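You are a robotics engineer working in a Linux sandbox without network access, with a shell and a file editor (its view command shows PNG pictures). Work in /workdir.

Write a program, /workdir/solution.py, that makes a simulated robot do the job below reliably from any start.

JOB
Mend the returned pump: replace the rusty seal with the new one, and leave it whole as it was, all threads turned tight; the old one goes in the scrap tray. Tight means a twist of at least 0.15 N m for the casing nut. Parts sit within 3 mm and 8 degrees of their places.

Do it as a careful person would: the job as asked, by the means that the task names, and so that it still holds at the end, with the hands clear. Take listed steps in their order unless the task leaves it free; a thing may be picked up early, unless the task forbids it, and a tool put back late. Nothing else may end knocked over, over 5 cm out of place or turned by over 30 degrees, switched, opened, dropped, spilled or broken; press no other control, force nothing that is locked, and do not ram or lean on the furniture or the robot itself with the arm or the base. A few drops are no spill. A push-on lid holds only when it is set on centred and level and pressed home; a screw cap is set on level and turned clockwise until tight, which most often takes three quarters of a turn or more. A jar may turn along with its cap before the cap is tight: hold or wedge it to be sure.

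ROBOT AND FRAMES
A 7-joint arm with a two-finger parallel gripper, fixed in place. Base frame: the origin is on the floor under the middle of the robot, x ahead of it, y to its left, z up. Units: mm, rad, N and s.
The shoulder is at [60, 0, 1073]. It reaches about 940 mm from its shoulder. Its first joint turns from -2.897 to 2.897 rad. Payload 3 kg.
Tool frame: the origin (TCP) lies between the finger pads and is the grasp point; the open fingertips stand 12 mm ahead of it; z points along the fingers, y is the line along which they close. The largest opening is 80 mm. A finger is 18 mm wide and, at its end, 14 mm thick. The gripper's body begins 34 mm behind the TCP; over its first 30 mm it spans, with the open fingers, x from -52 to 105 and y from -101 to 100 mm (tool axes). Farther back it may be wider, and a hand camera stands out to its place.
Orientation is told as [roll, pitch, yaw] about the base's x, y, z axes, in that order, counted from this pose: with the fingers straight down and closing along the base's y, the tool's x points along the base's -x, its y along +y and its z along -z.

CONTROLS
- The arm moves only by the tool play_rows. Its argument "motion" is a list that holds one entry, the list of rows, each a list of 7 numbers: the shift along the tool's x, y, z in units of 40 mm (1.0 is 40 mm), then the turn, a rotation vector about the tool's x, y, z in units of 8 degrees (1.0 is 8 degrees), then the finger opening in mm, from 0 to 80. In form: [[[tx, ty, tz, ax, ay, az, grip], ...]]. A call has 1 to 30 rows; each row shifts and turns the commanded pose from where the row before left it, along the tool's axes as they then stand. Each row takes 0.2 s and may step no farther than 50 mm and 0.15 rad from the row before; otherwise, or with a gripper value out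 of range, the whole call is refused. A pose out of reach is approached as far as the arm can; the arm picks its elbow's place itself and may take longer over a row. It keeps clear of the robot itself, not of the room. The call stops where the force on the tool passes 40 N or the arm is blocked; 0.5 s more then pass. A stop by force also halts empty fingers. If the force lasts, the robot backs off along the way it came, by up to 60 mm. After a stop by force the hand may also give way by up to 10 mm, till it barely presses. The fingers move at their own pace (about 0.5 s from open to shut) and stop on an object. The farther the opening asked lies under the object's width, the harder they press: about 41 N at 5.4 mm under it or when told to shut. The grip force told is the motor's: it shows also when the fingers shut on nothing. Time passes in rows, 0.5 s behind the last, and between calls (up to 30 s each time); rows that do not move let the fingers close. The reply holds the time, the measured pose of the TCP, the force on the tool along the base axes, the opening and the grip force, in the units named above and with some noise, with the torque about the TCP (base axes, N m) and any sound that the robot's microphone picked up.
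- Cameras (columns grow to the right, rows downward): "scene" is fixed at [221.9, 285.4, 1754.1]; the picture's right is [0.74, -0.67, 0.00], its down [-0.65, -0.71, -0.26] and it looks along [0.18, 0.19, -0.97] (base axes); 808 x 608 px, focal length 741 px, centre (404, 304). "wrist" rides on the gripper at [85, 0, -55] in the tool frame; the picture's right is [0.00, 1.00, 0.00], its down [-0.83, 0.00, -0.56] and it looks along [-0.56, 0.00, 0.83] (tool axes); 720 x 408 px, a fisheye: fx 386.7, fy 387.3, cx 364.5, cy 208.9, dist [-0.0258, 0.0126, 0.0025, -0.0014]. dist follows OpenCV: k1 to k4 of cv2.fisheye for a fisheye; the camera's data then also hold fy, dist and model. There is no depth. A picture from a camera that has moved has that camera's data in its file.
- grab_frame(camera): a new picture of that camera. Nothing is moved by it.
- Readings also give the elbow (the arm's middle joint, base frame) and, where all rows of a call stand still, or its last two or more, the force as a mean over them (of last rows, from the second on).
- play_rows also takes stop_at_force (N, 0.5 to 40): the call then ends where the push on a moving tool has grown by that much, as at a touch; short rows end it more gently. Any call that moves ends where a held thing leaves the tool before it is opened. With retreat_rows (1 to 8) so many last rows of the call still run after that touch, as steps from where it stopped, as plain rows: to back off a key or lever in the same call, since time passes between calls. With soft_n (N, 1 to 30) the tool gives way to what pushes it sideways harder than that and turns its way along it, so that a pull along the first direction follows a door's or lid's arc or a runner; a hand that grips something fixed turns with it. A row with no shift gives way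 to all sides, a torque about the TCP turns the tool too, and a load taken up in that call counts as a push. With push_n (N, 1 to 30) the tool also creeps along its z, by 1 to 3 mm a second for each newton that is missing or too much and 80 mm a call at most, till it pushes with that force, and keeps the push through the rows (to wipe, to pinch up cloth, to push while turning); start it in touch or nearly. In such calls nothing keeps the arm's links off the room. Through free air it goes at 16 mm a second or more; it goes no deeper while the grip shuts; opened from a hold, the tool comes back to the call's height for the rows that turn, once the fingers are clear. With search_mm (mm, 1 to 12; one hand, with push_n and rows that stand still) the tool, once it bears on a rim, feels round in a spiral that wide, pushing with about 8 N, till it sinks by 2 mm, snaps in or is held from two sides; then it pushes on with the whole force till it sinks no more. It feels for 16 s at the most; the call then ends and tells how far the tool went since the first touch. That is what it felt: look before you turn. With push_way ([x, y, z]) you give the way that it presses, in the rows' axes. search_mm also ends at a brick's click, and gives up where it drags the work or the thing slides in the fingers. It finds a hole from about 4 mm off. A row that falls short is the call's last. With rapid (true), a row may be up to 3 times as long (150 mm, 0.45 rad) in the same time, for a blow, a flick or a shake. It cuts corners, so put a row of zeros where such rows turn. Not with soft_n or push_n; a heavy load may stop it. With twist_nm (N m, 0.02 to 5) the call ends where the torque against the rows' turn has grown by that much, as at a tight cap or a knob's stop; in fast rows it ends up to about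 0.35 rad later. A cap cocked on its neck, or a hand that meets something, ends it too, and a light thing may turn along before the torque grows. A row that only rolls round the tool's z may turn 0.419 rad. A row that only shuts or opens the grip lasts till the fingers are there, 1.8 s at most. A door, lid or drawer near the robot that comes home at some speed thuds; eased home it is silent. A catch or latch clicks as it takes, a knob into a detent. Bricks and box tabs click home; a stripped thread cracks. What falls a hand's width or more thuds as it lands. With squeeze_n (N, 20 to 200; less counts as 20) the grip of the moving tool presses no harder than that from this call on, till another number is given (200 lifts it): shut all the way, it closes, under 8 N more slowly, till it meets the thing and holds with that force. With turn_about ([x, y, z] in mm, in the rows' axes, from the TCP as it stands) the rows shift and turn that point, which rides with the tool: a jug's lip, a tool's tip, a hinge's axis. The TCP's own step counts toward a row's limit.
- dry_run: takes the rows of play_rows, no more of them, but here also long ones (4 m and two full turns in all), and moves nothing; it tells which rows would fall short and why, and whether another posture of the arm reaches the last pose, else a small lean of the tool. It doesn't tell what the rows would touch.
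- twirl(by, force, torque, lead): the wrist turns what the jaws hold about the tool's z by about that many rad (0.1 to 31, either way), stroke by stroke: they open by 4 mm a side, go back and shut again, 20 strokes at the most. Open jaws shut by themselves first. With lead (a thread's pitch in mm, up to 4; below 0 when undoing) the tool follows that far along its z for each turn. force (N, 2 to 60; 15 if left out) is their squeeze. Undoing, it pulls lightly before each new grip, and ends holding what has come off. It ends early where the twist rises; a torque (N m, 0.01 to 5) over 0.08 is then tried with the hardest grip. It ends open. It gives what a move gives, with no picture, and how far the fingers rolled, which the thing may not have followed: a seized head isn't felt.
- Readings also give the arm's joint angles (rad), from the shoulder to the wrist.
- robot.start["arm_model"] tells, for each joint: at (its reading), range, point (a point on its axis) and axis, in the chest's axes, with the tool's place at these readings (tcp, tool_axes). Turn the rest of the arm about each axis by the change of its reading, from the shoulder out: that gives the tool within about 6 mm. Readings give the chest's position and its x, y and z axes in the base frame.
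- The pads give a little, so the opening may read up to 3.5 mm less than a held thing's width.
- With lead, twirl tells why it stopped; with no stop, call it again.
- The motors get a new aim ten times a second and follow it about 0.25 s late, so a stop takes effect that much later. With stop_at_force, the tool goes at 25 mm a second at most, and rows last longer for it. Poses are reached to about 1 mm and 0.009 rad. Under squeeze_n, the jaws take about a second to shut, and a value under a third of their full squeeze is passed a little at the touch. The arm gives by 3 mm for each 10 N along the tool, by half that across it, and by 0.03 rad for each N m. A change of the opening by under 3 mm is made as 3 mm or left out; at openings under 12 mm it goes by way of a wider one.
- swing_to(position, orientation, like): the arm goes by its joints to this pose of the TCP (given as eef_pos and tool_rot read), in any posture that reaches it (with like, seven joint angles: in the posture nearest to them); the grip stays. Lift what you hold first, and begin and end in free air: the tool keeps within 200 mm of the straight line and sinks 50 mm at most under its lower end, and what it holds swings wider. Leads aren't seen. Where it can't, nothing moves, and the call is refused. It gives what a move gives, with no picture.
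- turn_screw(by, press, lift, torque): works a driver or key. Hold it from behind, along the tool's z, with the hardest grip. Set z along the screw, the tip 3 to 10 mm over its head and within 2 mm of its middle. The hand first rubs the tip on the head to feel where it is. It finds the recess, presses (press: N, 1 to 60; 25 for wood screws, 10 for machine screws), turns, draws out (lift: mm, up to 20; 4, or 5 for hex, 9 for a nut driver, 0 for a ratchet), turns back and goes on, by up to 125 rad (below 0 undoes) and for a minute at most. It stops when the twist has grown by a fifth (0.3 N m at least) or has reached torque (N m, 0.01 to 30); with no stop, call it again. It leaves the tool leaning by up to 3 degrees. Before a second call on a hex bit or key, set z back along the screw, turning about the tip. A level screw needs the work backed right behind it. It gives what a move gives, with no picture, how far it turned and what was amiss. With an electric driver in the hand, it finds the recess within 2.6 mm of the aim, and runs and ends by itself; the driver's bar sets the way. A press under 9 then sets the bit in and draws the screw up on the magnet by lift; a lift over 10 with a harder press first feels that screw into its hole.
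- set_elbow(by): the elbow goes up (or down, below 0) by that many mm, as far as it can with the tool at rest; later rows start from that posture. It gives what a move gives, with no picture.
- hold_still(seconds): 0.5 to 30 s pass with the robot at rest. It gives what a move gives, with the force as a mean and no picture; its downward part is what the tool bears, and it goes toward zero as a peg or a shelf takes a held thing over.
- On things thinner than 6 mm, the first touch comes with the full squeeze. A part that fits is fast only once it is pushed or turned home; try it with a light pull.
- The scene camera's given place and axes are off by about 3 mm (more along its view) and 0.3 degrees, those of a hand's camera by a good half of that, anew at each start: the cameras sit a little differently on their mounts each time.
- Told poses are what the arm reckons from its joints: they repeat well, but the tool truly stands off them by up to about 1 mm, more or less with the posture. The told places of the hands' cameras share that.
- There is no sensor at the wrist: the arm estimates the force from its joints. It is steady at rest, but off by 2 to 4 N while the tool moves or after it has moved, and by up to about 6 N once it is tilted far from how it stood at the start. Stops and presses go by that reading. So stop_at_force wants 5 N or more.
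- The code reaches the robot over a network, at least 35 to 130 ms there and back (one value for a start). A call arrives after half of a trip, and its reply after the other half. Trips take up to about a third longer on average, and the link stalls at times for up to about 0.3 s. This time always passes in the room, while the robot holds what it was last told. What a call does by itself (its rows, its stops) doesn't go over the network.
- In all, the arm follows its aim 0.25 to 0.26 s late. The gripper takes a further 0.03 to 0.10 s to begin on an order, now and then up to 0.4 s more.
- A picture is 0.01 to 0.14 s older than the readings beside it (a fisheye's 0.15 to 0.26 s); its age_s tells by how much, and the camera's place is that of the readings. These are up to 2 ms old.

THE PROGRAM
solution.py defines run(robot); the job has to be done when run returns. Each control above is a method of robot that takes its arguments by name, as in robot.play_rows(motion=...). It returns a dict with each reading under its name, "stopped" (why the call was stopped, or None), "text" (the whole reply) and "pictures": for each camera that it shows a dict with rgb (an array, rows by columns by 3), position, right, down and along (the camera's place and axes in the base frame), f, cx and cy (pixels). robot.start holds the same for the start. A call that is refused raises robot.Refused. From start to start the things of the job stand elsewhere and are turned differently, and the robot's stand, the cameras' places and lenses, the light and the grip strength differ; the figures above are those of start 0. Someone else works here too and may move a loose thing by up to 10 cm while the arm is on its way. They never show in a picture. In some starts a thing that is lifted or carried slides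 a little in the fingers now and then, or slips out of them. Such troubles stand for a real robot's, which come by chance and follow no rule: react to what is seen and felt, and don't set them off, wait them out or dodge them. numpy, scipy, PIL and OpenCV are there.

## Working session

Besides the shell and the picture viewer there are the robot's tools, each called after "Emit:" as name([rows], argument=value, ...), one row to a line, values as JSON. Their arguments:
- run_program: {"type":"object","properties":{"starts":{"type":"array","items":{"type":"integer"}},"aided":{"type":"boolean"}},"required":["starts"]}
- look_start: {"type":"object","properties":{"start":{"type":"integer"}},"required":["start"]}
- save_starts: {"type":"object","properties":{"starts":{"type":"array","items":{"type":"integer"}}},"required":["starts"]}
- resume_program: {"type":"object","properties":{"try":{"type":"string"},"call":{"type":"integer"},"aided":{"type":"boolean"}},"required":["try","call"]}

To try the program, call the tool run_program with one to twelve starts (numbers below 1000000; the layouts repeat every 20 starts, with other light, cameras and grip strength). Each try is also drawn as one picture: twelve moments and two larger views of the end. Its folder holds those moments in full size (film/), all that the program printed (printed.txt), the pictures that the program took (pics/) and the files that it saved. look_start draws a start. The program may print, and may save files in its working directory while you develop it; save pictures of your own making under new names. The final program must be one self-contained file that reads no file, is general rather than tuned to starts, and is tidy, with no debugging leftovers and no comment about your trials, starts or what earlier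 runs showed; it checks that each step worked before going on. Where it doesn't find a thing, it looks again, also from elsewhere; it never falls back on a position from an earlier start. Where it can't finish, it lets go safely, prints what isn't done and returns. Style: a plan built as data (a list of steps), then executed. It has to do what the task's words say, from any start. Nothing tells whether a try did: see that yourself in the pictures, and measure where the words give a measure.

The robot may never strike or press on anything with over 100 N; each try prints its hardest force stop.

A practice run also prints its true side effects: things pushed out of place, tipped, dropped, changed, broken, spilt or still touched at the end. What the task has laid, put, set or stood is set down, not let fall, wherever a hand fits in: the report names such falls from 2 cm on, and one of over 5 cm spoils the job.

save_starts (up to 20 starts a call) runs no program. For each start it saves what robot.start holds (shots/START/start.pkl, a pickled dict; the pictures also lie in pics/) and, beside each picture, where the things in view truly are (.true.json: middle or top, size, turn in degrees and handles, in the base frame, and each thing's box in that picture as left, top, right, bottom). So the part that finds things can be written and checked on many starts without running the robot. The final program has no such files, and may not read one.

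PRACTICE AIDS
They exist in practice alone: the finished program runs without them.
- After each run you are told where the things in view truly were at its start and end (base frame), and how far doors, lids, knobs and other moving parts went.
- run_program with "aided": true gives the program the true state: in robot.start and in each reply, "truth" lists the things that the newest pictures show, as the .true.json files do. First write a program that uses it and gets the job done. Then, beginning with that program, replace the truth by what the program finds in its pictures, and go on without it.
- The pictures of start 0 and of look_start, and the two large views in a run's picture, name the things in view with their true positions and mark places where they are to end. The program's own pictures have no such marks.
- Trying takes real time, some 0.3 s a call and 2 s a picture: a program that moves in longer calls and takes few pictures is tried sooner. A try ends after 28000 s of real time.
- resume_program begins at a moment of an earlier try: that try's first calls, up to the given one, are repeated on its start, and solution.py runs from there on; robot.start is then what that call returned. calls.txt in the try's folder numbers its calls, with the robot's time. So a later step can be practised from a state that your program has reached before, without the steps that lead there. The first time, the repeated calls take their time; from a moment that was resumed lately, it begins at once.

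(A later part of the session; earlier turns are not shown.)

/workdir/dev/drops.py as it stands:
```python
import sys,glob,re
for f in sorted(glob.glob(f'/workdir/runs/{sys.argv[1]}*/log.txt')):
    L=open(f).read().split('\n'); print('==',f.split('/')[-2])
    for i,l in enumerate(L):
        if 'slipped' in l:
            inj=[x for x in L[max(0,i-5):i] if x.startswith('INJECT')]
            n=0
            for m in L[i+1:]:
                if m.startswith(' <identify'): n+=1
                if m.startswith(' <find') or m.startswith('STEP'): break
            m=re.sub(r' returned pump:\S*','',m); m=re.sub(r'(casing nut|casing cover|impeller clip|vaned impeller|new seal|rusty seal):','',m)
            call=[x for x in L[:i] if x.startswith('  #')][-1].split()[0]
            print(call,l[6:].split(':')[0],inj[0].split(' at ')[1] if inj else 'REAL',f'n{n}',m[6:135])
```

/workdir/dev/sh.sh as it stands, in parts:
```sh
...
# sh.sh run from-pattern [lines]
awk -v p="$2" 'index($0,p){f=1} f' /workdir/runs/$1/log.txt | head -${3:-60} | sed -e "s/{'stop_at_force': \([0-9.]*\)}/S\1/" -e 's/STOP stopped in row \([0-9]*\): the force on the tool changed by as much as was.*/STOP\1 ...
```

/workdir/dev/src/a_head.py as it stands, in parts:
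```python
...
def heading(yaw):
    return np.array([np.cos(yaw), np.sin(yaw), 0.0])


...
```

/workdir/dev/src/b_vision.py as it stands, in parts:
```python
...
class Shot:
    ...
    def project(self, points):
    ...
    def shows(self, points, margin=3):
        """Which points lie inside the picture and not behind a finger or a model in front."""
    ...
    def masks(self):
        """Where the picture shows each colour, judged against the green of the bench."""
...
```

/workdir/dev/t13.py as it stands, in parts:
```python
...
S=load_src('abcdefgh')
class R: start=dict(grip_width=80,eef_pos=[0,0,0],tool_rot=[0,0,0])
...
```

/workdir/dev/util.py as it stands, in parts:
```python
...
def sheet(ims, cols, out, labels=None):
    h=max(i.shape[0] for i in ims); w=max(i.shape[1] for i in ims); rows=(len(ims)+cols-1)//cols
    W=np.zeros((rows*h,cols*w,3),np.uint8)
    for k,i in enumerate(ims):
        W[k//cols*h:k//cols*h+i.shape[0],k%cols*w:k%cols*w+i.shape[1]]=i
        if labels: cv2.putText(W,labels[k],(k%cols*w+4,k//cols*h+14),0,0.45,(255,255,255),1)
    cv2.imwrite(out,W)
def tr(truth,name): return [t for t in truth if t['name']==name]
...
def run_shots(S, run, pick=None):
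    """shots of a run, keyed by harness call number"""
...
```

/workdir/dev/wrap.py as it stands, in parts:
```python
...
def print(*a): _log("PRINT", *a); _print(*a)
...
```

Emit:
run_program(starts=[0,10,12,14,16,18,19,6], aided=true)

```text
start 0: the program ran to its end; ended at 933 s after 479 calls; force stops 0; side effects: rusty seal was let fall 3 cm into its place; picture: runs/029_start0/film.png
truly, at the start (base frame, mm): new seal middle [388.0, 747.0, 747.0], turned 158.0 degrees; casing cover middle [390.0, 475.0, 862.0], turned -45.0 degrees; casing nut middle [416.0, 501.0, 883.0], turned -45.0 degrees; casing nut middle [335.0, 479.0, 883.0], turned -45.0 degrees; casing nut middle [394.0, 420.0, 883.0], turned -45.0 degrees; scrap top [601.0, 403.0, 744.0], turned -45.0 degrees
truly, at the end (base frame, mm): new seal middle [388.0, 747.0, 747.0], turned 158.0 degrees; vaned impeller middle [365.0, 637.0, 745.0], turned -44.0 degrees; casing cover middle [275.0, 827.0, 780.0], turned 41.0 degrees; impeller clip middle [717.0, 146.0, 749.0], turned -48.0 degrees; casing nut middle [528.0, 512.0, 747.0], turned 131.0 degrees; casing nut middle [239.0, 522.0, 747.0], turned -87.0 degrees; casing nut middle [440.0, 324.0, 747.0], turned 81.0 degrees; rusty seal middle [383.0, 467.0, 868.0], turned -44.0 degrees; scrap top [601.0, 403.0, 744.0], turned -45.0 degrees; scrap tray middle [601.0, 403.0, 754.0], turned -45.0 degrees; returned pump middle [382.0, 467.0, 818.0], turned -44.0 degrees; seal change leaflet middle [680.0, 691.0, 873.0], turned -46.0 degrees
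take_off cover: the part slipped out of the fingers
take_off clip: the part slipped out of the fingers
scrap rusty seal: the part slipped out of the fingers
scrap rusty seal: there is no room for the hand at the rusty seal
scrap rusty seal: there is no room for the hand at the rusty seal
scrap rusty seal: there is no room for the hand at the rusty seal
scrap rusty seal: there is no room for the hand at the rusty seal
scrap rusty seal: there is no room for the hand at the rusty seal
scrap rusty seal: there is no room for the hand at the rusty seal
scrap rusty seal: there is no room for the hand at the rusty seal
Not done: scrap rusty seal; fit_on_shaft new seal; fit_on_shaft impeller; fit_on_shaft clip; fit_cover cover; screw_on nut 1; screw_on nut 2; screw_on nut 3; withdraw

start 10: the program ran to its end; ended at 1881 s after 981 calls; force stops 0; side effects: none; picture: runs/029_start10/film.png
truly, at the start (base frame, mm): new seal middle [441.0, 515.0, 747.0], turned -131.0 degrees; casing cover middle [567.0, 440.0, 862.0], turned -45.0 degrees; casing nut middle [592.0, 466.0, 883.0], turned -45.0 degrees; casing nut middle [512.0, 444.0, 883.0], turned -45.0 degrees; casing nut middle [571.0, 385.0, 883.0], turned -45.0 degrees; scrap top [778.0, 368.0, 744.0], turned -45.0 degrees
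truly, at the end (base frame, mm): casing cover middle [567.0, 440.0, 862.0], turned -45.0 degrees; casing nut middle [593.0, 466.0, 883.0], turned -147.0 degrees; casing nut middle [512.0, 444.0, 883.0], turned -7.0 degrees; casing nut middle [571.0, 386.0, 883.0], turned -97.0 degrees; rusty seal middle [771.0, 358.0, 751.0], turned -105.0 degrees; scrap top [778.0, 368.0, 744.0], turned -45.0 degrees; returned pump middle [559.0, 432.0, 818.0], turned -45.0 degrees; seal change leaflet middle [634.0, 708.0, 873.0], turned -29.0 degrees; scrap tray middle [778.0, 368.0, 754.0], turned -45.0 degrees
take_off nut 1: the part slipped out of the fingers
take_off nut 2: the part slipped out of the fingers
take_off nut 3: the part slipped out of the fingers
take_off cover: the part slipped out of the fingers
take_off impeller: the part slipped out of the fingers
fit_on_shaft impeller: the part slipped out of the fingers
fit_on_shaft impeller: the part slipped out of the fingers
fit_cover cover: the part slipped out of the fingers
screw_on nut 1: the part slipped out of the fingers
screw_on nut 1: the part slipped out of the fingers
screw_on nut 3: the jaws shut to 16.4 mm instead of 22 mm
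screw_on nut 3: the jaws shut to 16.4 mm instead of 22 mm
screw_on nut 3: the part slipped out of the fingers
screw_on nut 3: the jaws shut to 16.4 mm instead of 22 mm
screw_on nut 3: the jaws shut to 16.4 mm instead of 22 mm
screw_on nut 3: the part slipped out of the fingers
The pump has its new seal and is closed tight.

start 12: the program ran to its end; ended at 2290 s after 1083 calls; force stops 0; side effects: none; picture: runs/029_start12/film.png
truly, at the start (base frame, mm): new seal middle [244.0, 513.0, 747.0], turned -158.0 degrees; casing cover middle [354.0, 440.0, 862.0], turned -45.0 degrees; casing nut middle [380.0, 465.0, 883.0], turned -45.0 degrees; casing nut middle [300.0, 444.0, 883.0], turned -45.0 degrees; casing nut middle [359.0, 385.0, 883.0], turned -45.0 degrees; scrap top [566.0, 368.0, 744.0], turned -45.0 degrees
truly, at the end (base frame, mm): casing cover middle [355.0, 439.0, 862.0], turned -45.0 degrees; casing nut middle [380.0, 464.0, 883.0], turned 156.0 degrees; casing nut middle [300.0, 443.0, 883.0], turned -109.0 degrees; casing nut middle [358.0, 384.0, 883.0], turned -153.0 degrees; rusty seal middle [567.0, 369.0, 751.0], turned -74.0 degrees; scrap top [566.0, 368.0, 744.0], turned -45.0 degrees; returned pump middle [346.0, 431.0, 818.0], turned -45.0 degrees; scrap tray middle [566.0, 368.0, 754.0], turned -45.0 degrees
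take_off nut 2: the part slipped out of the fingers
take_off nut 3: the part slipped out of the fingers
take_off cover: the part slipped out of the fingers
take_off cover: the part slipped out of the fingers
take_off clip: the part slipped out of the fingers
fit_on_shaft impeller: the part slipped out of the fingers
fit_on_shaft impeller: the part slipped out of the fingers
fit_on_shaft impeller: the part slipped out of the fingers
fit_on_shaft clip: the part slipped out of the fingers
fit_cover cover: the part slipped out of the fingers
The pump has its new seal and is closed tight.

start 14: the program ran to its end; ended at 1934 s after 1063 calls; force stops 0; side effects: none; picture: runs/029_start14/film.png
truly, at the start (base frame, mm): new seal middle [427.0, 752.0, 747.0], turned -132.0 degrees; casing cover middle [425.0, 510.0, 862.0], turned -45.0 degrees; casing nut middle [451.0, 536.0, 883.0], turned -45.0 degrees; casing nut middle [371.0, 515.0, 883.0], turned -45.0 degrees; casing nut middle [429.0, 456.0, 883.0], turned -45.0 degrees; scrap top [488.0, 650.0, 744.0], turned -20.0 degrees; returned pump middle [417.0, 502.0, 818.0], turned -45.0 degrees
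truly, at the end (base frame, mm): casing cover middle [425.0, 511.0, 862.0], turned -46.0 degrees; casing nut middle [451.0, 536.0, 883.0], turned 161.0 degrees; casing nut middle [371.0, 516.0, 883.0], turned -41.0 degrees; casing nut middle [429.0, 456.0, 883.0], turned -120.0 degrees; rusty seal middle [470.0, 643.0, 751.0], turned 77.0 degrees; scrap top [488.0, 650.0, 744.0], turned -20.0 degrees; returned pump middle [417.0, 503.0, 818.0], turned -46.0 degrees; scrap tray middle [488.0, 650.0, 754.0], turned -20.0 degrees; seal change leaflet middle [647.0, 809.0, 873.0], turned -45.0 degrees
take_off nut 2: the part slipped out of the fingers
take_off nut 3: the part slipped out of the fingers
take_off nut 3: the part slipped out of the fingers
take_off clip: the part slipped out of the fingers
scrap rusty seal: the part slipped out of the fingers
fit_on_shaft new seal: the part slipped out of the fingers
fit_on_shaft impeller: the part slipped out of the fingers
screw_on nut 1: the part slipped out of the fingers
screw_on nut 2: the part slipped out of the fingers
screw_on nut 2: the part slipped out of the fingers
screw_on nut 2: the jaws shut to 0.0 mm instead of 22 mm
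The pump has its new seal and is closed tight.

start 16: the program ran to its end; ended at 989 s after 527 calls; force stops 0; side effects: none; picture: runs/029_start16/film.png
truly, at the start (base frame, mm): new seal middle [626.0, 346.0, 747.0], turned -123.0 degrees; casing cover middle [461.0, 404.0, 862.0], turned -45.0 degrees; casing nut middle [486.0, 430.0, 883.0], turned -45.0 degrees; casing nut middle [406.0, 408.0, 883.0], turned -45.0 degrees; casing nut middle [465.0, 350.0, 883.0], turned -45.0 degrees; scrap top [535.0, 539.0, 744.0], turned 30.0 degrees; returned pump middle [453.0, 396.0, 818.0], turned -45.0 degrees; scrap tray middle [535.0, 539.0, 754.0], turned 30.0 degrees
truly, at the end (base frame, mm): new seal middle [674.0, 352.0, 753.0], turned -135.0 degrees; vaned impeller middle [573.0, 254.0, 745.0], turned -42.0 degrees; casing cover middle [368.0, 611.0, 772.0], turned -46.0 degrees; casing nut middle [598.0, 441.0, 747.0], turned 95.0 degrees; casing nut middle [309.0, 453.0, 747.0], turned -96.0 degrees; casing nut middle [493.0, 291.0, 747.0], turned 118.0 degrees; rusty seal middle [536.0, 540.0, 751.0], turned -42.0 degrees; returned pump middle [453.0, 395.0, 818.0], turned -46.0 degrees; scrap tray middle [535.0, 539.0, 754.0], turned 30.0 degrees; seal change leaflet middle [681.0, 666.0, 873.0], turned -46.0 degrees
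take_off nut 3: the part slipped out of the fingers
take_off cover: the part slipped out of the fingers
take_off clip: the part slipped out of the fingers
take_off impeller: the part slipped out of the fingers
take_off impeller: the part slipped out of the fingers
scrap rusty seal: the part slipped out of the fingers
fit_on_shaft new seal: the part slipped out of the fingers
fit_on_shaft new seal: the hand touched something on its way down
fit_on_shaft new seal: the hand touched something on its way down
fit_on_shaft new seal: the hand touched something on its way down
fit_on_shaft new seal: the hand touched something on its way down
fit_on_shaft new seal: the hand touched something on its way down
fit_on_shaft new seal: the hand touched something on its way down
fit_on_shaft new seal: the hand touched something on its way down
Not done: fit_on_shaft new seal; fit_on_shaft impeller; fit_on_shaft clip; fit_cover cover; screw_on nut 1; screw_on nut 2; screw_on nut 3; withdraw

start 18: the program ran to its end; ended at 402 s after 248 calls; force stops 0; side effects: none; picture: runs/029_start18/film.png
truly, at the start (base frame, mm): new seal middle [594.0, 559.0, 747.0], turned -13.0 degrees; casing cover middle [425.0, 510.0, 862.0], turned -45.0 degrees; casing nut middle [451.0, 536.0, 883.0], turned -45.0 degrees; casing nut middle [371.0, 515.0, 883.0], turned -45.0 degrees; casing nut middle [429.0, 456.0, 883.0], turned -45.0 degrees; scrap top [636.0, 439.0, 744.0], turned -45.0 degrees
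truly, at the end (base frame, mm): 
take_off nut 1: the part slipped out of the fingers
take_off nut 1: the jaws shut to 12.5 mm instead of 22 mm
take_off nut 1: the jaws shut to 12.5 mm instead of 22 mm
take_off nut 1: the jaws shut to 12.5 mm instead of 22 mm
take_off nut 1: the jaws shut to 12.5 mm instead of 22 mm
take_off nut 1: the jaws shut to 12.5 mm instead of 22 mm
take_off nut 1: the jaws shut to 12.2 mm instead of 22 mm
take_off nut 1: the jaws shut to 12.2 mm instead of 22 mm
Not done: take_off nut 1; take_off nut 2; take_off nut 3; take_off cover; take_off clip; take_off impeller; scrap rusty seal; fit_on_shaft new seal; fit_on_shaft impeller; fit_on_shaft clip; fit_cover cover; screw_on nut 1; screw_on nut 2; screw_on nut 3; withdraw

start 19: the program ran to its end; ended at 1590 s after 800 calls; force stops 0; side effects: rp worn was dropped, not set down; rusty seal was let fall 15 cm into its place; picture: runs/029_start19/film.png
truly, at the start (base frame, mm): new seal middle [238.0, 534.0, 747.0], turned 18.0 degrees; casing cover middle [425.0, 439.0, 862.0], turned -45.0 degrees; casing nut middle [451.0, 465.0, 883.0], turned -45.0 degrees; casing nut middle [371.0, 444.0, 883.0], turned -45.0 degrees; casing nut middle [430.0, 385.0, 883.0], turned -45.0 degrees; scrap top [636.0, 368.0, 744.0], turned -45.0 degrees; returned pump middle [417.0, 431.0, 818.0], turned -45.0 degrees; scrap tray middle [636.0, 368.0, 754.0], turned -45.0 degrees; seal change leaflet middle [532.0, 711.0, 873.0], turned -29.0 degrees
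truly, at the end (base frame, mm): new seal middle [238.0, 534.0, 747.0], turned 18.0 degrees; vaned impeller middle [276.0, 614.0, 745.0], turned -45.0 degrees; casing cover middle [621.0, 197.0, 772.0], turned -45.0 degrees; impeller clip middle [312.0, 539.0, 746.0], turned -165.0 degrees; casing nut middle [562.0, 476.0, 747.0], turned 136.0 degrees; casing nut middle [309.0, 442.0, 747.0], turned 34.0 degrees; casing nut middle [475.0, 289.0, 747.0], turned 95.0 degrees; rusty seal middle [578.0, 431.0, 747.0], turned 134.0 degrees; scrap top [636.0, 368.0, 744.0], turned -45.0 degrees; returned pump middle [417.0, 432.0, 818.0], turned -45.0 degrees; seal change leaflet middle [532.0, 711.0, 873.0], turned -29.0 degrees; scrap tray middle [636.0, 368.0, 754.0], turned -45.0 degrees
take_off nut 2: the part slipped out of the fingers
scrap rusty seal: the part slipped out of the fingers
scrap rusty seal: the part slipped out of the fingers
scrap rusty seal: the jaws shut to 0.0 mm instead of 25 mm
scrap rusty seal: the rusty seal is not on the pump
scrap rusty seal: there is no room for the hand at the rusty seal
scrap rusty seal: there is no room for the hand at the rusty seal
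scrap rusty seal: the jaws shut to 9.4 mm instead of 25 mm
scrap rusty seal: the rusty seal is not on the pump
Not done: scrap rusty seal; fit_on_shaft new seal; fit_on_shaft impeller; fit_on_shaft clip; fit_cover cover; screw_on nut 1; screw_on nut 2; screw_on nut 3; withdraw

start 6: the program ran to its end; ended at 1595 s after 884 calls; force stops 0; side effects: none; picture: runs/029_start6/film.png
truly, at the start (base frame, mm): new seal middle [748.0, -130.0, 747.0], turned 151.0 degrees; casing cover middle [561.0, -40.0, 862.0], turned -90.0 degrees; casing nut middle [598.0, -40.0, 883.0], turned -90.0 degrees; casing nut middle [526.0, 2.0, 883.0], turned -90.0 degrees; casing nut middle [526.0, -82.0, 883.0], turned -90.0 degrees; scrap top [660.0, -240.0, 744.0], turned -90.0 degrees; returned pump middle [550.0, -40.0, 818.0], turned -90.0 degrees; scrap tray middle [660.0, -240.0, 754.0], turned -90.0 degrees
truly, at the end (base frame, mm): casing cover middle [561.0, -40.0, 862.0], turned -95.0 degrees; casing nut middle [597.0, -43.0, 883.0], turned 109.0 degrees; casing nut middle [529.0, 4.0, 883.0], turned -175.0 degrees; casing nut middle [522.0, -79.0, 883.0], turned 133.0 degrees; rusty seal middle [661.0, -241.0, 751.0], turned -135.0 degrees; scrap top [660.0, -240.0, 744.0], turned -90.0 degrees; returned pump middle [550.0, -39.0, 818.0], turned -95.0 degrees; scrap tray middle [660.0, -240.0, 754.0], turned -90.0 degrees
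take_off nut 1: the part slipped out of the fingers
fit_on_shaft new seal: the part slipped out of the fingers
fit_on_shaft new seal: the new seal has shifted in the fingers
fit_on_shaft new seal: the part slipped out of the fingers
fit_on_shaft new seal: the new seal has shifted in the fingers
fit_on_shaft impeller: the part slipped out of the fingers
fit_cover cover: the part slipped out of the fingers
screw_on nut 1: the part slipped out of the fingers
screw_on nut 2: the jaws shut to 0.0 mm instead of 22 mm
The pump has its new seal and is closed tight.
```

```bash
cd /workdir/dev; python3 drops.py 029 | cut -c1-175; for r in 0 16 18 19; do echo == $r; grep -v "^  #\|FIT\|STEP" ../runs/029_start$r/log.txt | tail -$([ $r = 19 ] && echo 34 || echo 9) | sed 's/ returned pump:[^ ]*//' | cut -c1-150; done
```

```text
== 029_start0
#142 take_off cover [-130.0,207.0,190.0] n4  cover loose [256.27,849.16,794.28] tilt137.2 | [275,827,780]/y41/t138
#198 take_off clip [2.0,9.0,200.0] n1  clip loose [722.09,149.32,748.25] tilt88.2 | [717,146,749]/y-48/t90
#249 scrap rusty seal [0.0,0.0,181.0] n6  rusty seal loose [368.87,514.62,758.38] tilt90.4 | [383,467,868]/y-44/t9
== 029_start10
#63 take_off nut 1 [30.0,38.0,200.0] n0  nut 1 pump [579.35,478.18,925.79] tilt0.0 | [592,465,889]/y150/t0 [512,444,883]/y-45/t0 [571,385,883]/y-45/t0
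#120 take_off nut 2 [-63.0,11.0,200.0] n1  nut 2 loose [449.96,434.92,739.61] tilt0.0 | [491,564,747]/y166/t0 [450,435,747]/y122/t0 [570,386,883]/y-45/t0
#163 take_off nut 3 [25.0,-82.0,200.0] n1  nut 3 loose [688.77,235.71,752.69] tilt179.3 | [491,564,747]/y166/t0 [450,435,747]/y122/t0 [689,235,747]/y-33/t180
#191 take_off cover [-242.0,169.0,235.0] n1  cover loose [333.47,588.89,739.64] tilt0.0 | [342,597,772]/y-44/t0
#237 take_off impeller [99.0,-96.0,200.0] n1  impeller loose [653.41,339.9,739.45] tilt0.0 | [654,340,745]/y-103/t0
#341 fit_on_shaft impeller [85.0,-82.0,200.0] n1  impeller loose [651.32,341.23,739.54] tilt0.0 | [651,341,745]/y-105/t0
#372 fit_on_shaft impeller [94.0,-91.0,79.0] n1  impeller loose [650.57,341.08,739.58] tilt0.0 | [651,341,745]/y-105/t0
#490 fit_cover cover [1.0,0.0,169.0] n0  cover pump [558.17,431.83,847.66] tilt0.2 | [566,440,862]/y-44/t0
#539 screw_on nut 1 [-44.0,110.0,200.0] n1  nut 1 loose [523.89,541.2,750.9] tilt89.8 | [531,541,751]/y-87/t90 [450,435,747]/y122/t0 [689,235,747]/y-33/t180
#570 screw_on nut 1 REAL n1  nut 1 loose [446.88,564.67,750.55] tilt90.8 | [454,564,751]/y-99/t90 [450,435,747]/y122/t0 [689,235,747]/y-33/t180
#785 screw_on nut 3 [121.0,-196.0,87.0] n1  nut 3 loose [686.71,234.26,753.32] tilt179.6 | [593,467,883]/y-147/t0 [512,444,883]/y-7/t0 [687,234,747]/y-29/t180
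#922 screw_on nut 3 [103.0,-186.0,200.0] n1  nut 3 loose [667.37,237.38,739.94] tilt0.0 | [593,467,883]/y-147/t0 [512,444,883]/y-7/t0 [668,237,747]/y165/t0
== 029_start12
#94 take_off nut 2 [-109.0,9.0,200.0] n1  nut 2 loose [238.26,441.07,740.29] tilt0.0 | [454,540,747]/y161/t0 [238,441,747]/y27/t0 [358,385,883]/y-45/t0
#136 take_off nut 3 REAL n1  nut 3 loose [403.18,287.88,740.33] tilt0.0 | [454,540,747]/y161/t0 [238,441,747]/y27/t0 [404,288,747]/y89/t0
#160 take_off cover [-1.0,41.0,234.0] n23  cover loose [347.85,437.08,853.26] tilt0.0 | [356,446,885]/y-45/t0
#444 take_off cover [-2.0,87.0,235.0] n3  cover loose [252.42,726.27,740.22] tilt0.0 | [254,738,772]/y-11/t0
#492 take_off clip [11.0,51.0,200.0] n1  clip loose [393.39,593.14,752.44] tilt176.6 | [347,431,932]/y-45/t0
#631 fit_on_shaft impeller REAL n1  impeller loose [153.91,500.37,739.88] tilt0.0 | [154,501,745]/y-41/t0
#660 fit_on_shaft impeller [-154.0,55.0,199.0] n1  impeller loose [158.87,499.22,740.14] tilt0.0 | [159,500,745]/y-41/t0
#691 fit_on_shaft impeller [-188.0,68.0,79.0] n1  impeller loose [159.48,498.62,740.16] tilt0.0 | [159,499,745]/y-41/t0
#816 fit_on_shaft clip [47.0,172.0,159.0] n1  clip loose [396.09,602.31,740.56] tilt0.0 | [396,603,746]/y-176/t0
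#887 fit_cover cover [-95.0,296.0,197.0] n1  cover loose [251.86,721.82,740.35] tilt0.0 | [253,734,772]/y-11/t0
== 029_start14
#92 take_off nut 2 [-104.0,39.0,200.0] n1  nut 2 loose [312.26,541.19,739.99] tilt0.0 | [562,460,747]/y142/t0 [312,542,747]/y10/t0 [429,456,883]/y-45/t0
#133 take_off nut 3 [17.0,-55.0,200.0] n0  nut 3 pump [442.29,429.88,925.9] tilt0.4 | [562,460,747]/y142/t0 [312,542,747]/y10/t0 [429,456,889]/y146/t0
#153 take_off nut 3 [33.0,-90.0,200.0] n1  nut 3 loose [448.85,411.37,739.97] tilt0.0 | [562,460,747]/y142/t0 [312,542,747]/y10/t0 [449,412,747]/y116/t0
#219 take_off clip [-67.0,133.0,173.0] n1  clip loose [350.44,635.35,739.59] tilt0.0 | [350,636,746]/y0/t0
#267 scrap rusty seal [0.0,0.0,193.0] n0  rusty seal pump [416.59,501.55,933.2] tilt0.1 | [417,502,862]/y-44/t1
#318 fit_on_shaft new seal [7.0,248.0,213.0] n1  new seal loose [426.51,753.22,739.62] tilt0.0 | [426,754,747]/y-132/t0
#431 fit_on_shaft impeller REAL n1  impeller loose [262.24,610.04,739.7] tilt0.0 | [262,610,745]/y-38/t0
#576 screw_on nut 1 REAL n1  nut 1 loose [561.13,459.38,739.73] tilt0.0 | [561,460,747]/y130/t0 [312,542,747]/y10/t0 [475,359,747]/y117/t0
#674 screw_on nut 2 REAL n1  nut 2 loose [273.12,558.65,740.26] tilt0.0 | [451,537,883]/y162/t0 [273,559,747]/y6/t0 [475,359,747]/y117/t0
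#699 screw_on nut 2 [-63.0,20.0,213.0] n1  nut 2 loose [345.15,532.24,741.62] tilt11.3 | [451,537,883]/y162/t0 [346,530,750]/y111/t34 [475,359,747]/y117/t0
== 029_start16
#122 take_off nut 3 [43.0,-111.0,200.0] n1  nut 3 loose [493.47,290.17,740.43] tilt0.0 | [598,441,747]/y95/t0 [309,453,747]/y-96/t0 [493,291,747]/y118/t0
#148 take_off cover REAL n0  cover pump [453.35,394.15,844.5] tilt0.0 | [461,404,862]/y-45/t0
#183 take_off clip [81.0,-79.0,200.0] n1  clip loose [526.64,321.73,739.89] tilt0.0 | [526,323,746]/y-44/t0
#210 take_off impeller [-0.0,0.0,181.0] n0  impeller pump [453.28,394.49,926.1] tilt0.1 | [453,395,864]/y-44/t13
#226 take_off impeller [24.0,-28.0,200.0] n1  impeller loose [452.94,395.37,860.43] tilt11.1 | [453,395,866]/y-43/t11
#308 scrap rusty seal [0.0,0.0,133.0] n0  rusty seal pump [452.74,393.89,872.5] tilt0.0 | [453,395,850]/y-45/t0
#360 fit_on_shaft new seal [173.0,-50.0,238.0] n1  new seal loose [686.79,356.32,754.0] tilt178.2 | [625,345,772]/y-123/t0
== 029_start18
#61 take_off nut 1 [3.0,61.0,200.0] n1  nut 1 loose [395.08,585.91,753.95] tilt179.6 | [395,586,747]/y-61/t180 [371,515,883]/y-45/t0 [430,456,883]/y-45/t0
== 029_start19
#94 take_off nut 2 [-109.0,9.0,200.0] n1  nut 2 loose [308.37,441.61,740.13] tilt0.0 | [562,476,747]/y136/t0 [309,442,747]/y34/t0 [429,386,883]/y-45/t0
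#209 scrap rusty seal [32.0,-9.0,200.0] n1  rusty seal loose [597.62,163.74,752.0] tilt92.1 |
#630 scrap rusty seal [196.0,-243.0,123.0] n5  rusty seal loose [408.53,480.2,758.95] tilt91.1 | [578,431,747]/y134/t180
== 029_start6
#63 take_off nut 1 REAL n1  nut 1 loose [687.55,4.57,751.89] tilt90.8 | [681,5,751]/y89/t90 [526,2,883]/y-90/t0 [526,-82,883]/y-90/t0
#250 fit_on_shaft new seal [1.0,0.0,181.0] n0  new seal pump [548.81,-40.77,907.49] tilt0.2 | [550,-41,868]/y-151/t8
#302 fit_on_shaft new seal [0.0,-0.0,181.0] n0  new seal pump [549.05,-41.49,907.45] tilt0.2 | [549,-41,866]/y-151/t15
#403 fit_on_shaft impeller [-4.0,-53.0,199.0] n1  impeller loose [488.94,-114.4,744.77] tilt8.3 | [489,-115,750]/y44/t9
#545 fit_cover cover [45.0,194.0,234.0] n1  cover loose [597.67,152.09,740.35] tilt0.0 | [609,153,772]/y-90/t0
#605 screw_on nut 1 [133.0,45.0,199.0] n1  nut 1 loose [688.37,2.15,751.57] tilt91.3 | [681,4,751]/y78/t90 [457,80,747]/y153/t0 [461,-179,747]/y30/t0
== 0
 <examine rusty seal lost [358.26,509.78,757.59] tilt84.1 | rusty seal:[383,467,868]/y-44/t9
PRINT scrap rusty seal: there is no room for the hand at the rusty seal
 <height_on_pump rusty seal lost [358.26,509.78,757.59] tilt84.1 | rusty seal:[383,467,868]/y-44/t9
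 <identify=1.00 rusty seal loose [357.78,510.12,757.5] tilt88.3 | rusty seal:[383,467,868]/y-44/t9
 <find rusty seal loose [357.78,510.12,757.5] tilt88.3 | rusty seal:[383,467,868]/y-44/t9
 <examine rusty seal lost [357.78,510.12,757.5] tilt88.3 | rusty seal:[383,467,868]/y-44/t9
PRINT scrap rusty seal: there is no room for the hand at the rusty seal
PRINT Not done: scrap rusty seal; fit_on_shaft new seal; fit_on_shaft impeller; fit_on_shaft clip; fit_cover cover; screw_on nut 1; screw_on nut 2; sc
END 479 real 1018 new seal:[388,747,747]/y158/t0 vaned impeller:[365,637,745]/y-44/t0 casing cover:[275,827,780]/y41/t138 impeller clip:[717,146,749]/
== 16
 <find new seal loose [679.67,346.6,752.85] tilt90.8 | new seal:[674,352,753]/y-135/t90
 <examine=1.00 new seal loose [679.4,346.68,752.9] tilt90.8 | new seal:[674,352,753]/y-135/t90
PRINT fit_on_shaft new seal: the hand touched something on its way down
 <identify=1.00 new seal loose [679.69,346.52,752.91] tilt90.6 | new seal:[674,352,753]/y-135/t90
 <find new seal loose [679.69,346.52,752.91] tilt90.6 | new seal:[674,352,753]/y-135/t90
 <examine=1.00 new seal loose [679.38,346.48,752.9] tilt90.6 | new seal:[674,352,753]/y-135/t90
PRINT fit_on_shaft new seal: the hand touched something on its way down
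PRINT Not done: fit_on_shaft new seal; fit_on_shaft impeller; fit_on_shaft clip; fit_cover cover; screw_on nut 1; screw_on nut 2; screw_on nut 3; with
END 527 real 1075 new seal:[674,352,753]/y-135/t90 vaned impeller:[573,254,745]/y-42/t0 casing cover:[368,611,772]/y-46/t0 impeller clip:[526,323,746]
== 18
PRINT take_off nut 1: the jaws shut to 12.2 mm instead of 22 mm
 <height_on_pump nut 1 lost [394.84,585.97,754.0] tilt179.5 | casing nut:[395,586,747]/y-61/t180 casing nut:[371,515,883]/y-45/t0 casing nut:[430,456,
 <identify=1.00 nut 1 loose [395.28,586.15,753.94] tilt179.1 | casing nut:[395,586,747]/y-61/t180 casing nut:[371,515,883]/y-45/t0 casing nut:[430,456
 <find nut 1 loose [395.28,586.15,753.94] tilt179.1 | casing nut:[395,586,747]/y-61/t180 casing nut:[371,515,883]/y-45/t0 casing nut:[430,456,883]/y-4
 <examine=1.00 nut 1 loose [394.79,585.97,754.05] tilt179.1 | casing nut:[395,586,747]/y-61/t180 casing nut:[371,515,883]/y-45/t0 casing nut:[430,456,
 <take nut 1 lost [394.79,585.97,754.05] tilt179.1 | casing nut:[395,586,747]/y-61/t180 casing nut:[371,515,883]/y-45/t0 casing nut:[430,456,883]/y-45
PRINT take_off nut 1: the jaws shut to 12.2 mm instead of 22 mm
PRINT Not done: take_off nut 1; take_off nut 2; take_off nut 3; take_off cover; take_off clip; take_off impeller; scrap rusty seal; fit_on_shaft new s
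END 248 real 376 new seal:[594,559,747]/y-13/t0 casing cover:[425,510,862]/y-45/t0 casing nut:[395,586,747]/y-61/t180 casing nut:[371,515,883]/y-45/t0
== 19
 <identify=0.00 rusty seal lost [603.33,160.44,752.82] tilt90.4 | rusty seal:[578,431,747]/y134/t180
 <identify=0.00 rusty seal lost [603.33,160.44,752.82] tilt90.4 | rusty seal:[578,431,747]/y134/t180
 <identify=0.00 rusty seal lost [603.33,160.44,752.82] tilt90.4 | rusty seal:[578,431,747]/y134/t180
 <identify=1.00 rusty seal loose [408.53,480.2,758.95] tilt91.1 | rusty seal:[578,431,747]/y134/t180
 <find rusty seal loose [408.53,480.2,758.95] tilt91.1 | rusty seal:[578,431,747]/y134/t180
 <examine=1.00 rusty seal loose [411.63,479.04,758.97] tilt91.1 | rusty seal:[578,431,747]/y134/t180
 <take rusty seal lost [411.63,479.04,758.97] tilt91.1 | rusty seal:[578,431,747]/y134/t180
PRINT scrap rusty seal: the jaws shut to 0.0 mm instead of 25 mm
 <height_on_pump=-5.49 rusty seal lost [411.63,479.04,758.97] tilt91.1 | rusty seal:[578,431,747]/y134/t180
 <find rusty seal pump [411.63,479.04,758.97] tilt91.1 | rusty seal:[578,431,747]/y134/t180
 <height_on_pump rusty seal pump [411.63,479.04,758.97] tilt91.1 | rusty seal:[578,431,747]/y134/t180
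PRINT scrap rusty seal: the rusty seal is not on the pump
 <height_on_pump rusty seal lost [411.63,479.04,758.97] tilt91.1 | rusty seal:[578,431,747]/y134/t180
 <identify=1.00 rusty seal loose [402.42,478.64,759.09] tilt88.9 | rusty seal:[578,431,747]/y134/t180
 <find rusty seal loose [402.42,478.64,759.09] tilt88.9 | rusty seal:[578,431,747]/y134/t180
 <examine rusty seal lost [402.42,478.64,759.09] tilt88.9 | rusty seal:[578,431,747]/y134/t180
PRINT scrap rusty seal: there is no room for the hand at the rusty seal
 <height_on_pump rusty seal lost [402.42,478.64,759.09] tilt88.9 | rusty seal:[578,431,747]/y134/t180
 <identify=1.00 rusty seal loose [419.36,458.94,759.59] tilt96.1 | rusty seal:[578,431,747]/y134/t180
 <find rusty seal loose [419.36,458.94,759.59] tilt96.1 | rusty seal:[578,431,747]/y134/t180
 <examine rusty seal lost [419.36,458.94,759.59] tilt96.1 | rusty seal:[578,431,747]/y134/t180
PRINT scrap rusty seal: there is no room for the hand at the rusty seal
 <height_on_pump rusty seal lost [419.36,458.94,759.59] tilt96.1 | rusty seal:[578,431,747]/y134/t180
 <identify=1.00 rusty seal loose [419.02,426.09,828.15] tilt11.3 | rusty seal:[578,431,747]/y134/t180
 <find rusty seal loose [419.02,426.09,828.15] tilt11.3 | rusty seal:[578,431,747]/y134/t180
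 <examine=1.00 rusty seal loose [419.25,423.02,828.08] tilt11.3 | rusty seal:[578,431,747]/y134/t180
 <take rusty seal lost [419.25,423.02,828.08] tilt11.3 | rusty seal:[578,431,747]/y134/t180
PRINT scrap rusty seal: the jaws shut to 9.4 mm instead of 25 mm
 <height_on_pump=-5.65 rusty seal lost [419.25,423.02,828.08] tilt11.3 | rusty seal:[578,431,747]/y134/t180
 <find rusty seal pump [419.25,423.02,828.08] tilt11.3 | rusty seal:[578,431,747]/y134/t180
 <height_on_pump rusty seal pump [419.25,423.02,828.08] tilt11.3 | rusty seal:[578,431,747]/y134/t180
PRINT scrap rusty seal: the rusty seal is not on the pump
PRINT Not done: scrap rusty seal; fit_on_shaft new seal; fit_on_shaft impeller; fit_on_shaft clip; fit_cover cover; screw_on nut 1; screw_on nut 2; sc
END 800 real 1448 new seal:[238,534,747]/y18/t0 vaned impeller:[276,614,745]/y-45/t0 casing cover:[621,197,772]/y-45/t0 impeller clip:[312,539,746]/y-
```

```bash
cd /workdir/dev; grep -B7 -m1 "touched something" ../runs/029_start16/log.txt | cut -c1-190; echo; grep -B12 "jaws shut" ../runs/029_start6/log.txt | grep -v "FIT lying" | cut -c1-200; echo; awk '/#160 /{f=1} /#444 /{f=0} f' ../runs/029_start12/log.txt | grep -B1 "<identify\|<height" | grep FIT | cut -c1-120 | awk '{print $3,$4,$5}' | tr '\n' ';'; cat > t22.py <<'E'
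from t13 import *
ims=[];labels=[]
for run in sorted(glob.glob('/workdir/runs/02[79]_*')):
    run=os.path.basename(run); meta=pickle.load(open(f'/workdir/runs/{run}/meta.pkl','rb'))
    ds=[d for d in meta['shots'] if d['step'][0]=='scrap' and d['camera']=='wrist' and tr(d['truth'] or [],'rusty seal')]
    if not ds: continue
    ds=[ds[1],ds[-1]]
    shots,_=run_shots(S,run,{d['n'] for d in ds})
    for d in ds:
        s=shots[d['n']]; c=np.array(tr(d['truth'],'rusty seal')[0]['centre']); q=s.project(c); r=int(24*387/np.linalg.norm(c-s.origin))
        im=cv2.getRectSubPix(np.ascontiguousarray(s.picture['rgb'][...,::-1]),(2*r,2*r),tuple(map(float,q))); ims.append(cv2.resize(im,(150,150),interpolation=cv2.INTER_CUBIC)); labels.append(run[1:3]+' '+run[9:])
sheet(ims,10,'o.png',labels)
E
python3 t22.py
```

```text
  #406 rows8  t756.1 p[670.2,355.7,977.8] a[-0.3,-0.0,-0.1] r[-0.001,0.85,2.363] F[2.7,-0.6,-1.5] m-0.22 w80.1/0.0 q[0.26,0.59,-1.05] e1280  
  #407 rows4  t757.5 p[671.2,355.7,818.6] a[0.7,-0.0,0.4] r[-0.003,0.85,2.361] F[2.7,-0.8,-1.0] m-0.19 w80.1/0.0 q[0.32,0.49,-0.86] e1204  
  #408 rows1  t758.5 p[670.7,356.3,817.5] a[-0.0,0.6,-0.8] r[-0.001,0.85,2.363] F[1.7,-0.6,-1.3] m-0.17 w36.9/0.1 q[0.32,0.49,-0.86] e1203  
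  FIT examine pics[410] p[679.57,346.79,752.95] d[-0.04,-0.33,-0.01] yaw-134.18 tilt90.7 met0.85 
 <examine=1.00 new seal loose [679.57,346.79,752.95] tilt90.7 | new seal:[674,352,753]/y-135/t90 returned pump:[453,396,818]/y-45/t0
  #411 rows1  t760.8 p[670.7,356.2,817.5] a[0.4,0.3,-0.6] r[-0.001,0.85,2.363] F[1.8,-0.6,-1.2] m-0.16 w36.9/0.1 q[0.32,0.49,-0.86] e1203  
  #412 rows4 {'stop_at_force': 10} t762.8 p[672.8,358.7,796.6] a[2.5,2.8,16.5] r[-0.023,0.852,2.348] F[2.0,-0.5,-1.8] m-0.27 w36.9/0.0 q[0.34,0.47,-0.84] e1189 STOP stopped in row 4: the arm
PRINT fit_on_shaft new seal: the hand touched something on its way down

STEP ('screw_on', 'nut 2') call 721 real 1514
  #722 rows30  t1242.3 p[467.9,65.5,940.1] a[0.1,-0.1,0.1] r[-0.005,-0.004,-0.811] F[0.5,-0.9,-2.6] m-0.27 w33.6/0.1 q[-1.12,1.33,0.38] e1338  
  #723 rows4  t1243.6 p[457.0,80.1,939.9] a[0.1,0.4,-0.1] r[-0.002,-0.003,-1.319] F[1.7,-2.6,-1.7] m-0.23 w33.6/0.0 q[-1.1,1.34,0.85] e1313  
  #724 rows3  t1244.8 p[456.3,79.8,814.3] a[-0.6,0.1,-0.4] r[-0.004,-0.002,-1.316] F[1.9,-0.8,-2.6] m0.09 w33.6/0.1 q[-1.5,1.91,0.68] e1295  
  FIT examine pics[726] p[457.16,79.16,740.81] d[-0.21,0.38,0.14] yaw120.10 tilt0.0 met0.70 
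 <examine=1.00 nut 2 loose [457.16,79.16,740.81] tilt0.0 | casing nut:[599,-41,883]/y113/t0 casing nut:[457,80,747]/y153/t0 casing nut:[461,-179,747]/y30/t0 returned pump:[551,-40,818]/y-91/t0
  #727 rows1  t1247.0 p[457.0,79.0,814.7] a[-0.2,-0.2,-0.1] r[-0.002,-0.002,-1.316] F[-0.2,-0.9,-2.9] m-0.12 w33.6/0.0 q[-1.5,1.91,0.68] e1295  
  #728 rows4 {'stop_at_force': 10} t1249.0 p[456.5,79.4,776.1] a[-0.7,0.2,-0.7] r[-0.002,-0.002,-1.325] F[1.8,-0.5,0.2] m0.05 w33.6/0.0 q[-1.63,2.07,0.61] e1271  
  #729 rows2 {'stop_at_force': 10} t1250.2 p[456.4,78.9,762.1] a[-0.8,-0.3,0.3] r[-0.002,-0.002,-1.325] F[2.1,-0.8,-1.1] m-0.17 w33.6/0.0 q[-1.66,2.12,0.58] e1261  
  #730 rows3 {'stop_at_force': 10} t1251.3 p[457.0,79.4,754.9] a[-0.2,0.2,0.1] r[-0.002,-0.002,-1.325] F[0.7,-1.2,-1.6] m0.0 w33.6/0.1 q[-1.68,2.14,0.56] e1256  
  #731 rows1  t1252.3 p[456.9,79.3,755.0] a[-0.2,0.1,0.2] r[0.005,0.004,-1.325] F[0.3,-0.5,-1.6] m-0.03 w0.0/28.8 q[-1.68,2.14,0.55] e1257  
 <take nut 2 lost [457.16,79.16,740.81] tilt0.0 | casing nut:[599,-41,883]/y113/t0 casing nut:[509,63,747]/y168/t0 casing nut:[461,-179,747]/y30/t0 returned pump:[551,-40,818]/y-91/t0
PRINT screw_on nut 2: the jaws shut to 0.0 mm instead of 22 mm

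pics[170, 175] p[456.45,567.34,802.09];pics[180, 185] p[283.57,491.09,800.53];pics[190, 195] p[293.67,428.62,802.32];pics[200, 205] p[405.12,320.1,804.61];pics[213, 218] p[535.06,362.95,802.64];pics[226, 231] p[549.92,348.72,807.11];pics[238, 244] p[337.4,470.72,808.63];pics[249, 254] p[250.78,465.56,801.83];pics[259, 265] p[373.46,422.73,806.86];pics[270, 275] p[278.89,456.89,803.99];pics[280, 285] p[388.42,326.94,802.5];pics[293, 298] p[284.74,461.8,802.55];pics[303, 308] p[544.53,338.72,806.02];pics[313, 318] p[554.97,343.05,802.4];pics[328, 333] p[481.37,529.83,803.37];pics[338, 343] p[256.75,449.01,802.74];pics[348, 353] p[421.35,311.03,804.07];pics[358, 364] p[320.77,407.36,808.83];pics[379, 384] p[480.11,550.86,803.72];pics[389, 394] p[549.81,349.36,807.35];pics[399, 404] p[419.75,318.76,802.66];pics[414, 420] p[333.94,394.88,807.98];pics[427, 432] p[352.84,415.31,890.72];
```

View /workdir/dev/o.png

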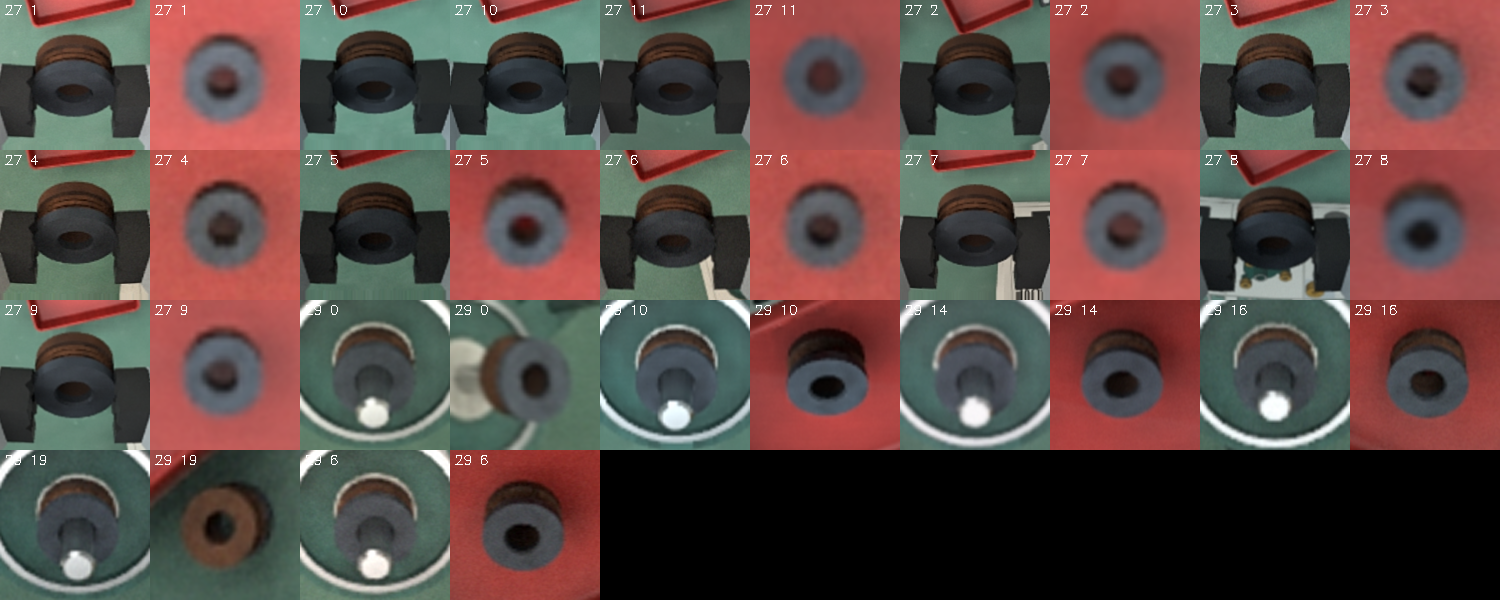

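```bash
cd /workdir/dev; grep "^  #412 " ../runs/029_start16/log.txt | cut -c150-; grep -h "STOP" ../runs/02[6-9]*/log.txt | sed 's/.*STOP //; s/row [0-9]*/row/; s/[0-9.]\+/N/g' | cut -c1-90 | sort | uniq -c; cp ../runs/029_start16/film.png o.png; ls ../runs/029_start16/film | tail -3; cat > t23.py <<'E'
from t13 import *
out=collections.defaultdict(list)
for run in ('029_start19','029_start10','029_start14','029_start6','029_start0','029_start16','027_start8','027_start4','027_start11'):
    meta=pickle.load(open(f'/workdir/runs/{run}/meta.pkl','rb'))
    ds=[d for d in meta['shots'] if d['step'][0]=='scrap' and d['camera']=='wrist' and tr(d['truth'] or [],'rusty seal')]
    ds=ds[-12:] if run.endswith('19') else ds[-2:]
    shots,_=run_shots(S,run,{d['n'] for d in ds})
    for d in ds:
        s=shots[d['n']]; t=tr(d['truth'],'rusty seal')[0]; c=np.array(t['centre'])
        rgb=cv2.GaussianBlur(s.rgb,(0,0),.8)+6; red,blue,light=np.log(rgb[...,0]/rgb[...,1]),np.log(rgb[...,2]/rgb[...,1]),rgb.mean(2); m=s.masks['bench']
        F=np.stack([red-np.median(red[m]),blue-np.median(blue[m]),light/np.median(light[m])],-1)
        q=np.rint(s.project(np.array([c+7*S.UP+9*S.heading(a) for a in S.YAWS]))).astype(int)
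        if not s.shows(c): continue
        q=np.clip(q,0,(719,407)); R=F[s.masks['red']]
        print(run[9:],t.get('tilt'),np.round(np.median(F[q[:,1],q[:,0]],0),2),'tray',np.round(np.percentile(R[:,:2],[3,50],axis=0).ravel(),2) if len(R)>500 else '')
E
python3 t23.py
```

```text
.84] e1189 STOP stopped in row 4: the arm was blocked (forearm on something outside);  
      4 stopped in row: the arm was blocked (forearm on something outside);  
      3 stopped in row: the arm was blocked; the commanded pose is now the m 
    190 stopped in row: the force on the tool changed by as much as was ask 
    106 stopped in row: the force on the tool changed by as much as was aske 
      4 stopped in row: the force on the tool passed its limit at N N (the readings are from after
     11 stopped in row: the held thing left the tool; the commanded pose is  
      7 stopped in row: the held thing left the tool; the commanded pose is  ['heard: thud']
     51 the twist at the wrist rose to the torque asked for ['fingers rolled: N', 'stopped: the tw
09_706s.png
10_880s.png
11_989s.png
19 180 [ 0.62 -0.12  0.75] tray [ 0.61 -0.1   1.05  0.07]
19 180 [ 0.55 -0.07  0.72] tray [ 0.69 -0.09  1.12  0.06]
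19 180 [ 0.61 -0.12  0.71] tray [ 0.76 -0.02  1.01  0.08]
19 180 [ 0.62 -0.12  0.74] tray [ 0.62 -0.1   1.05  0.07]
19 180 [ 0.63 -0.12  0.78] tray [ 0.61 -0.11  1.19  0.02]
19 180 [ 0.62 -0.12  0.81] tray [ 0.71 -0.08  1.21  0.05]
19 180 [ 0.6  -0.11  0.7 ] tray [ 0.77 -0.02  1.01  0.08]
19 180 [ 0.63 -0.12  0.77] tray [ 0.63 -0.08  1.19  0.06]
19 180 [ 0.62 -0.12  0.74] tray [ 0.62 -0.1   1.06  0.07]
19 180 [ 0.6  -0.12  0.7 ] tray [ 0.74 -0.02  1.01  0.08]
19 180 [ 0.61 -0.12  0.74] tray [ 0.62 -0.1   1.05  0.07]
10 0 [0.18 0.21 0.82] tray [ 0.82 -0.04  1.23  0.06]
10 0 [0.17 0.2  0.82] tray [ 0.81 -0.05  1.2   0.05]
14 0 [0.19 0.21 0.77] tray [ 0.88 -0.02  1.2   0.07]
14 0 [0.18 0.21 0.72] tray [ 0.85 -0.03  1.19  0.06]
6 0 [0.2  0.21 0.71] tray [ 0.9  -0.04  1.18  0.07]
6 0 [0.17 0.2  0.68] tray [ 0.86 -0.06  1.16  0.06]
0 9 [0.18 0.2  0.76] tray [ 0.78 -0.03  0.99  0.08]
16 0 [0.18 0.2  0.78] tray [ 0.91 -0.03  1.21  0.06]
16 0 [0.18 0.2  0.88] tray [ 0.87 -0.05  1.18  0.06]
8 9 [0.19 0.21 0.35] tray [ 0.67 -0.01  1.1   0.08]
8 0 [0.23 0.2  0.85] tray [ 0.74 -0.    1.08  0.08]
4 20 [0.2  0.19 0.4 ] tray [ 0.73 -0.05  0.98  0.08]
4 0 [0.19 0.2  0.8 ] tray [ 0.76 -0.03  0.95  0.08]
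11 31 [0.19 0.19 0.42] tray [ 0.72 -0.    1.    0.09]
11 0 [0.21 0.21 0.79] tray [0.74 0.   0.97 0.09]
```

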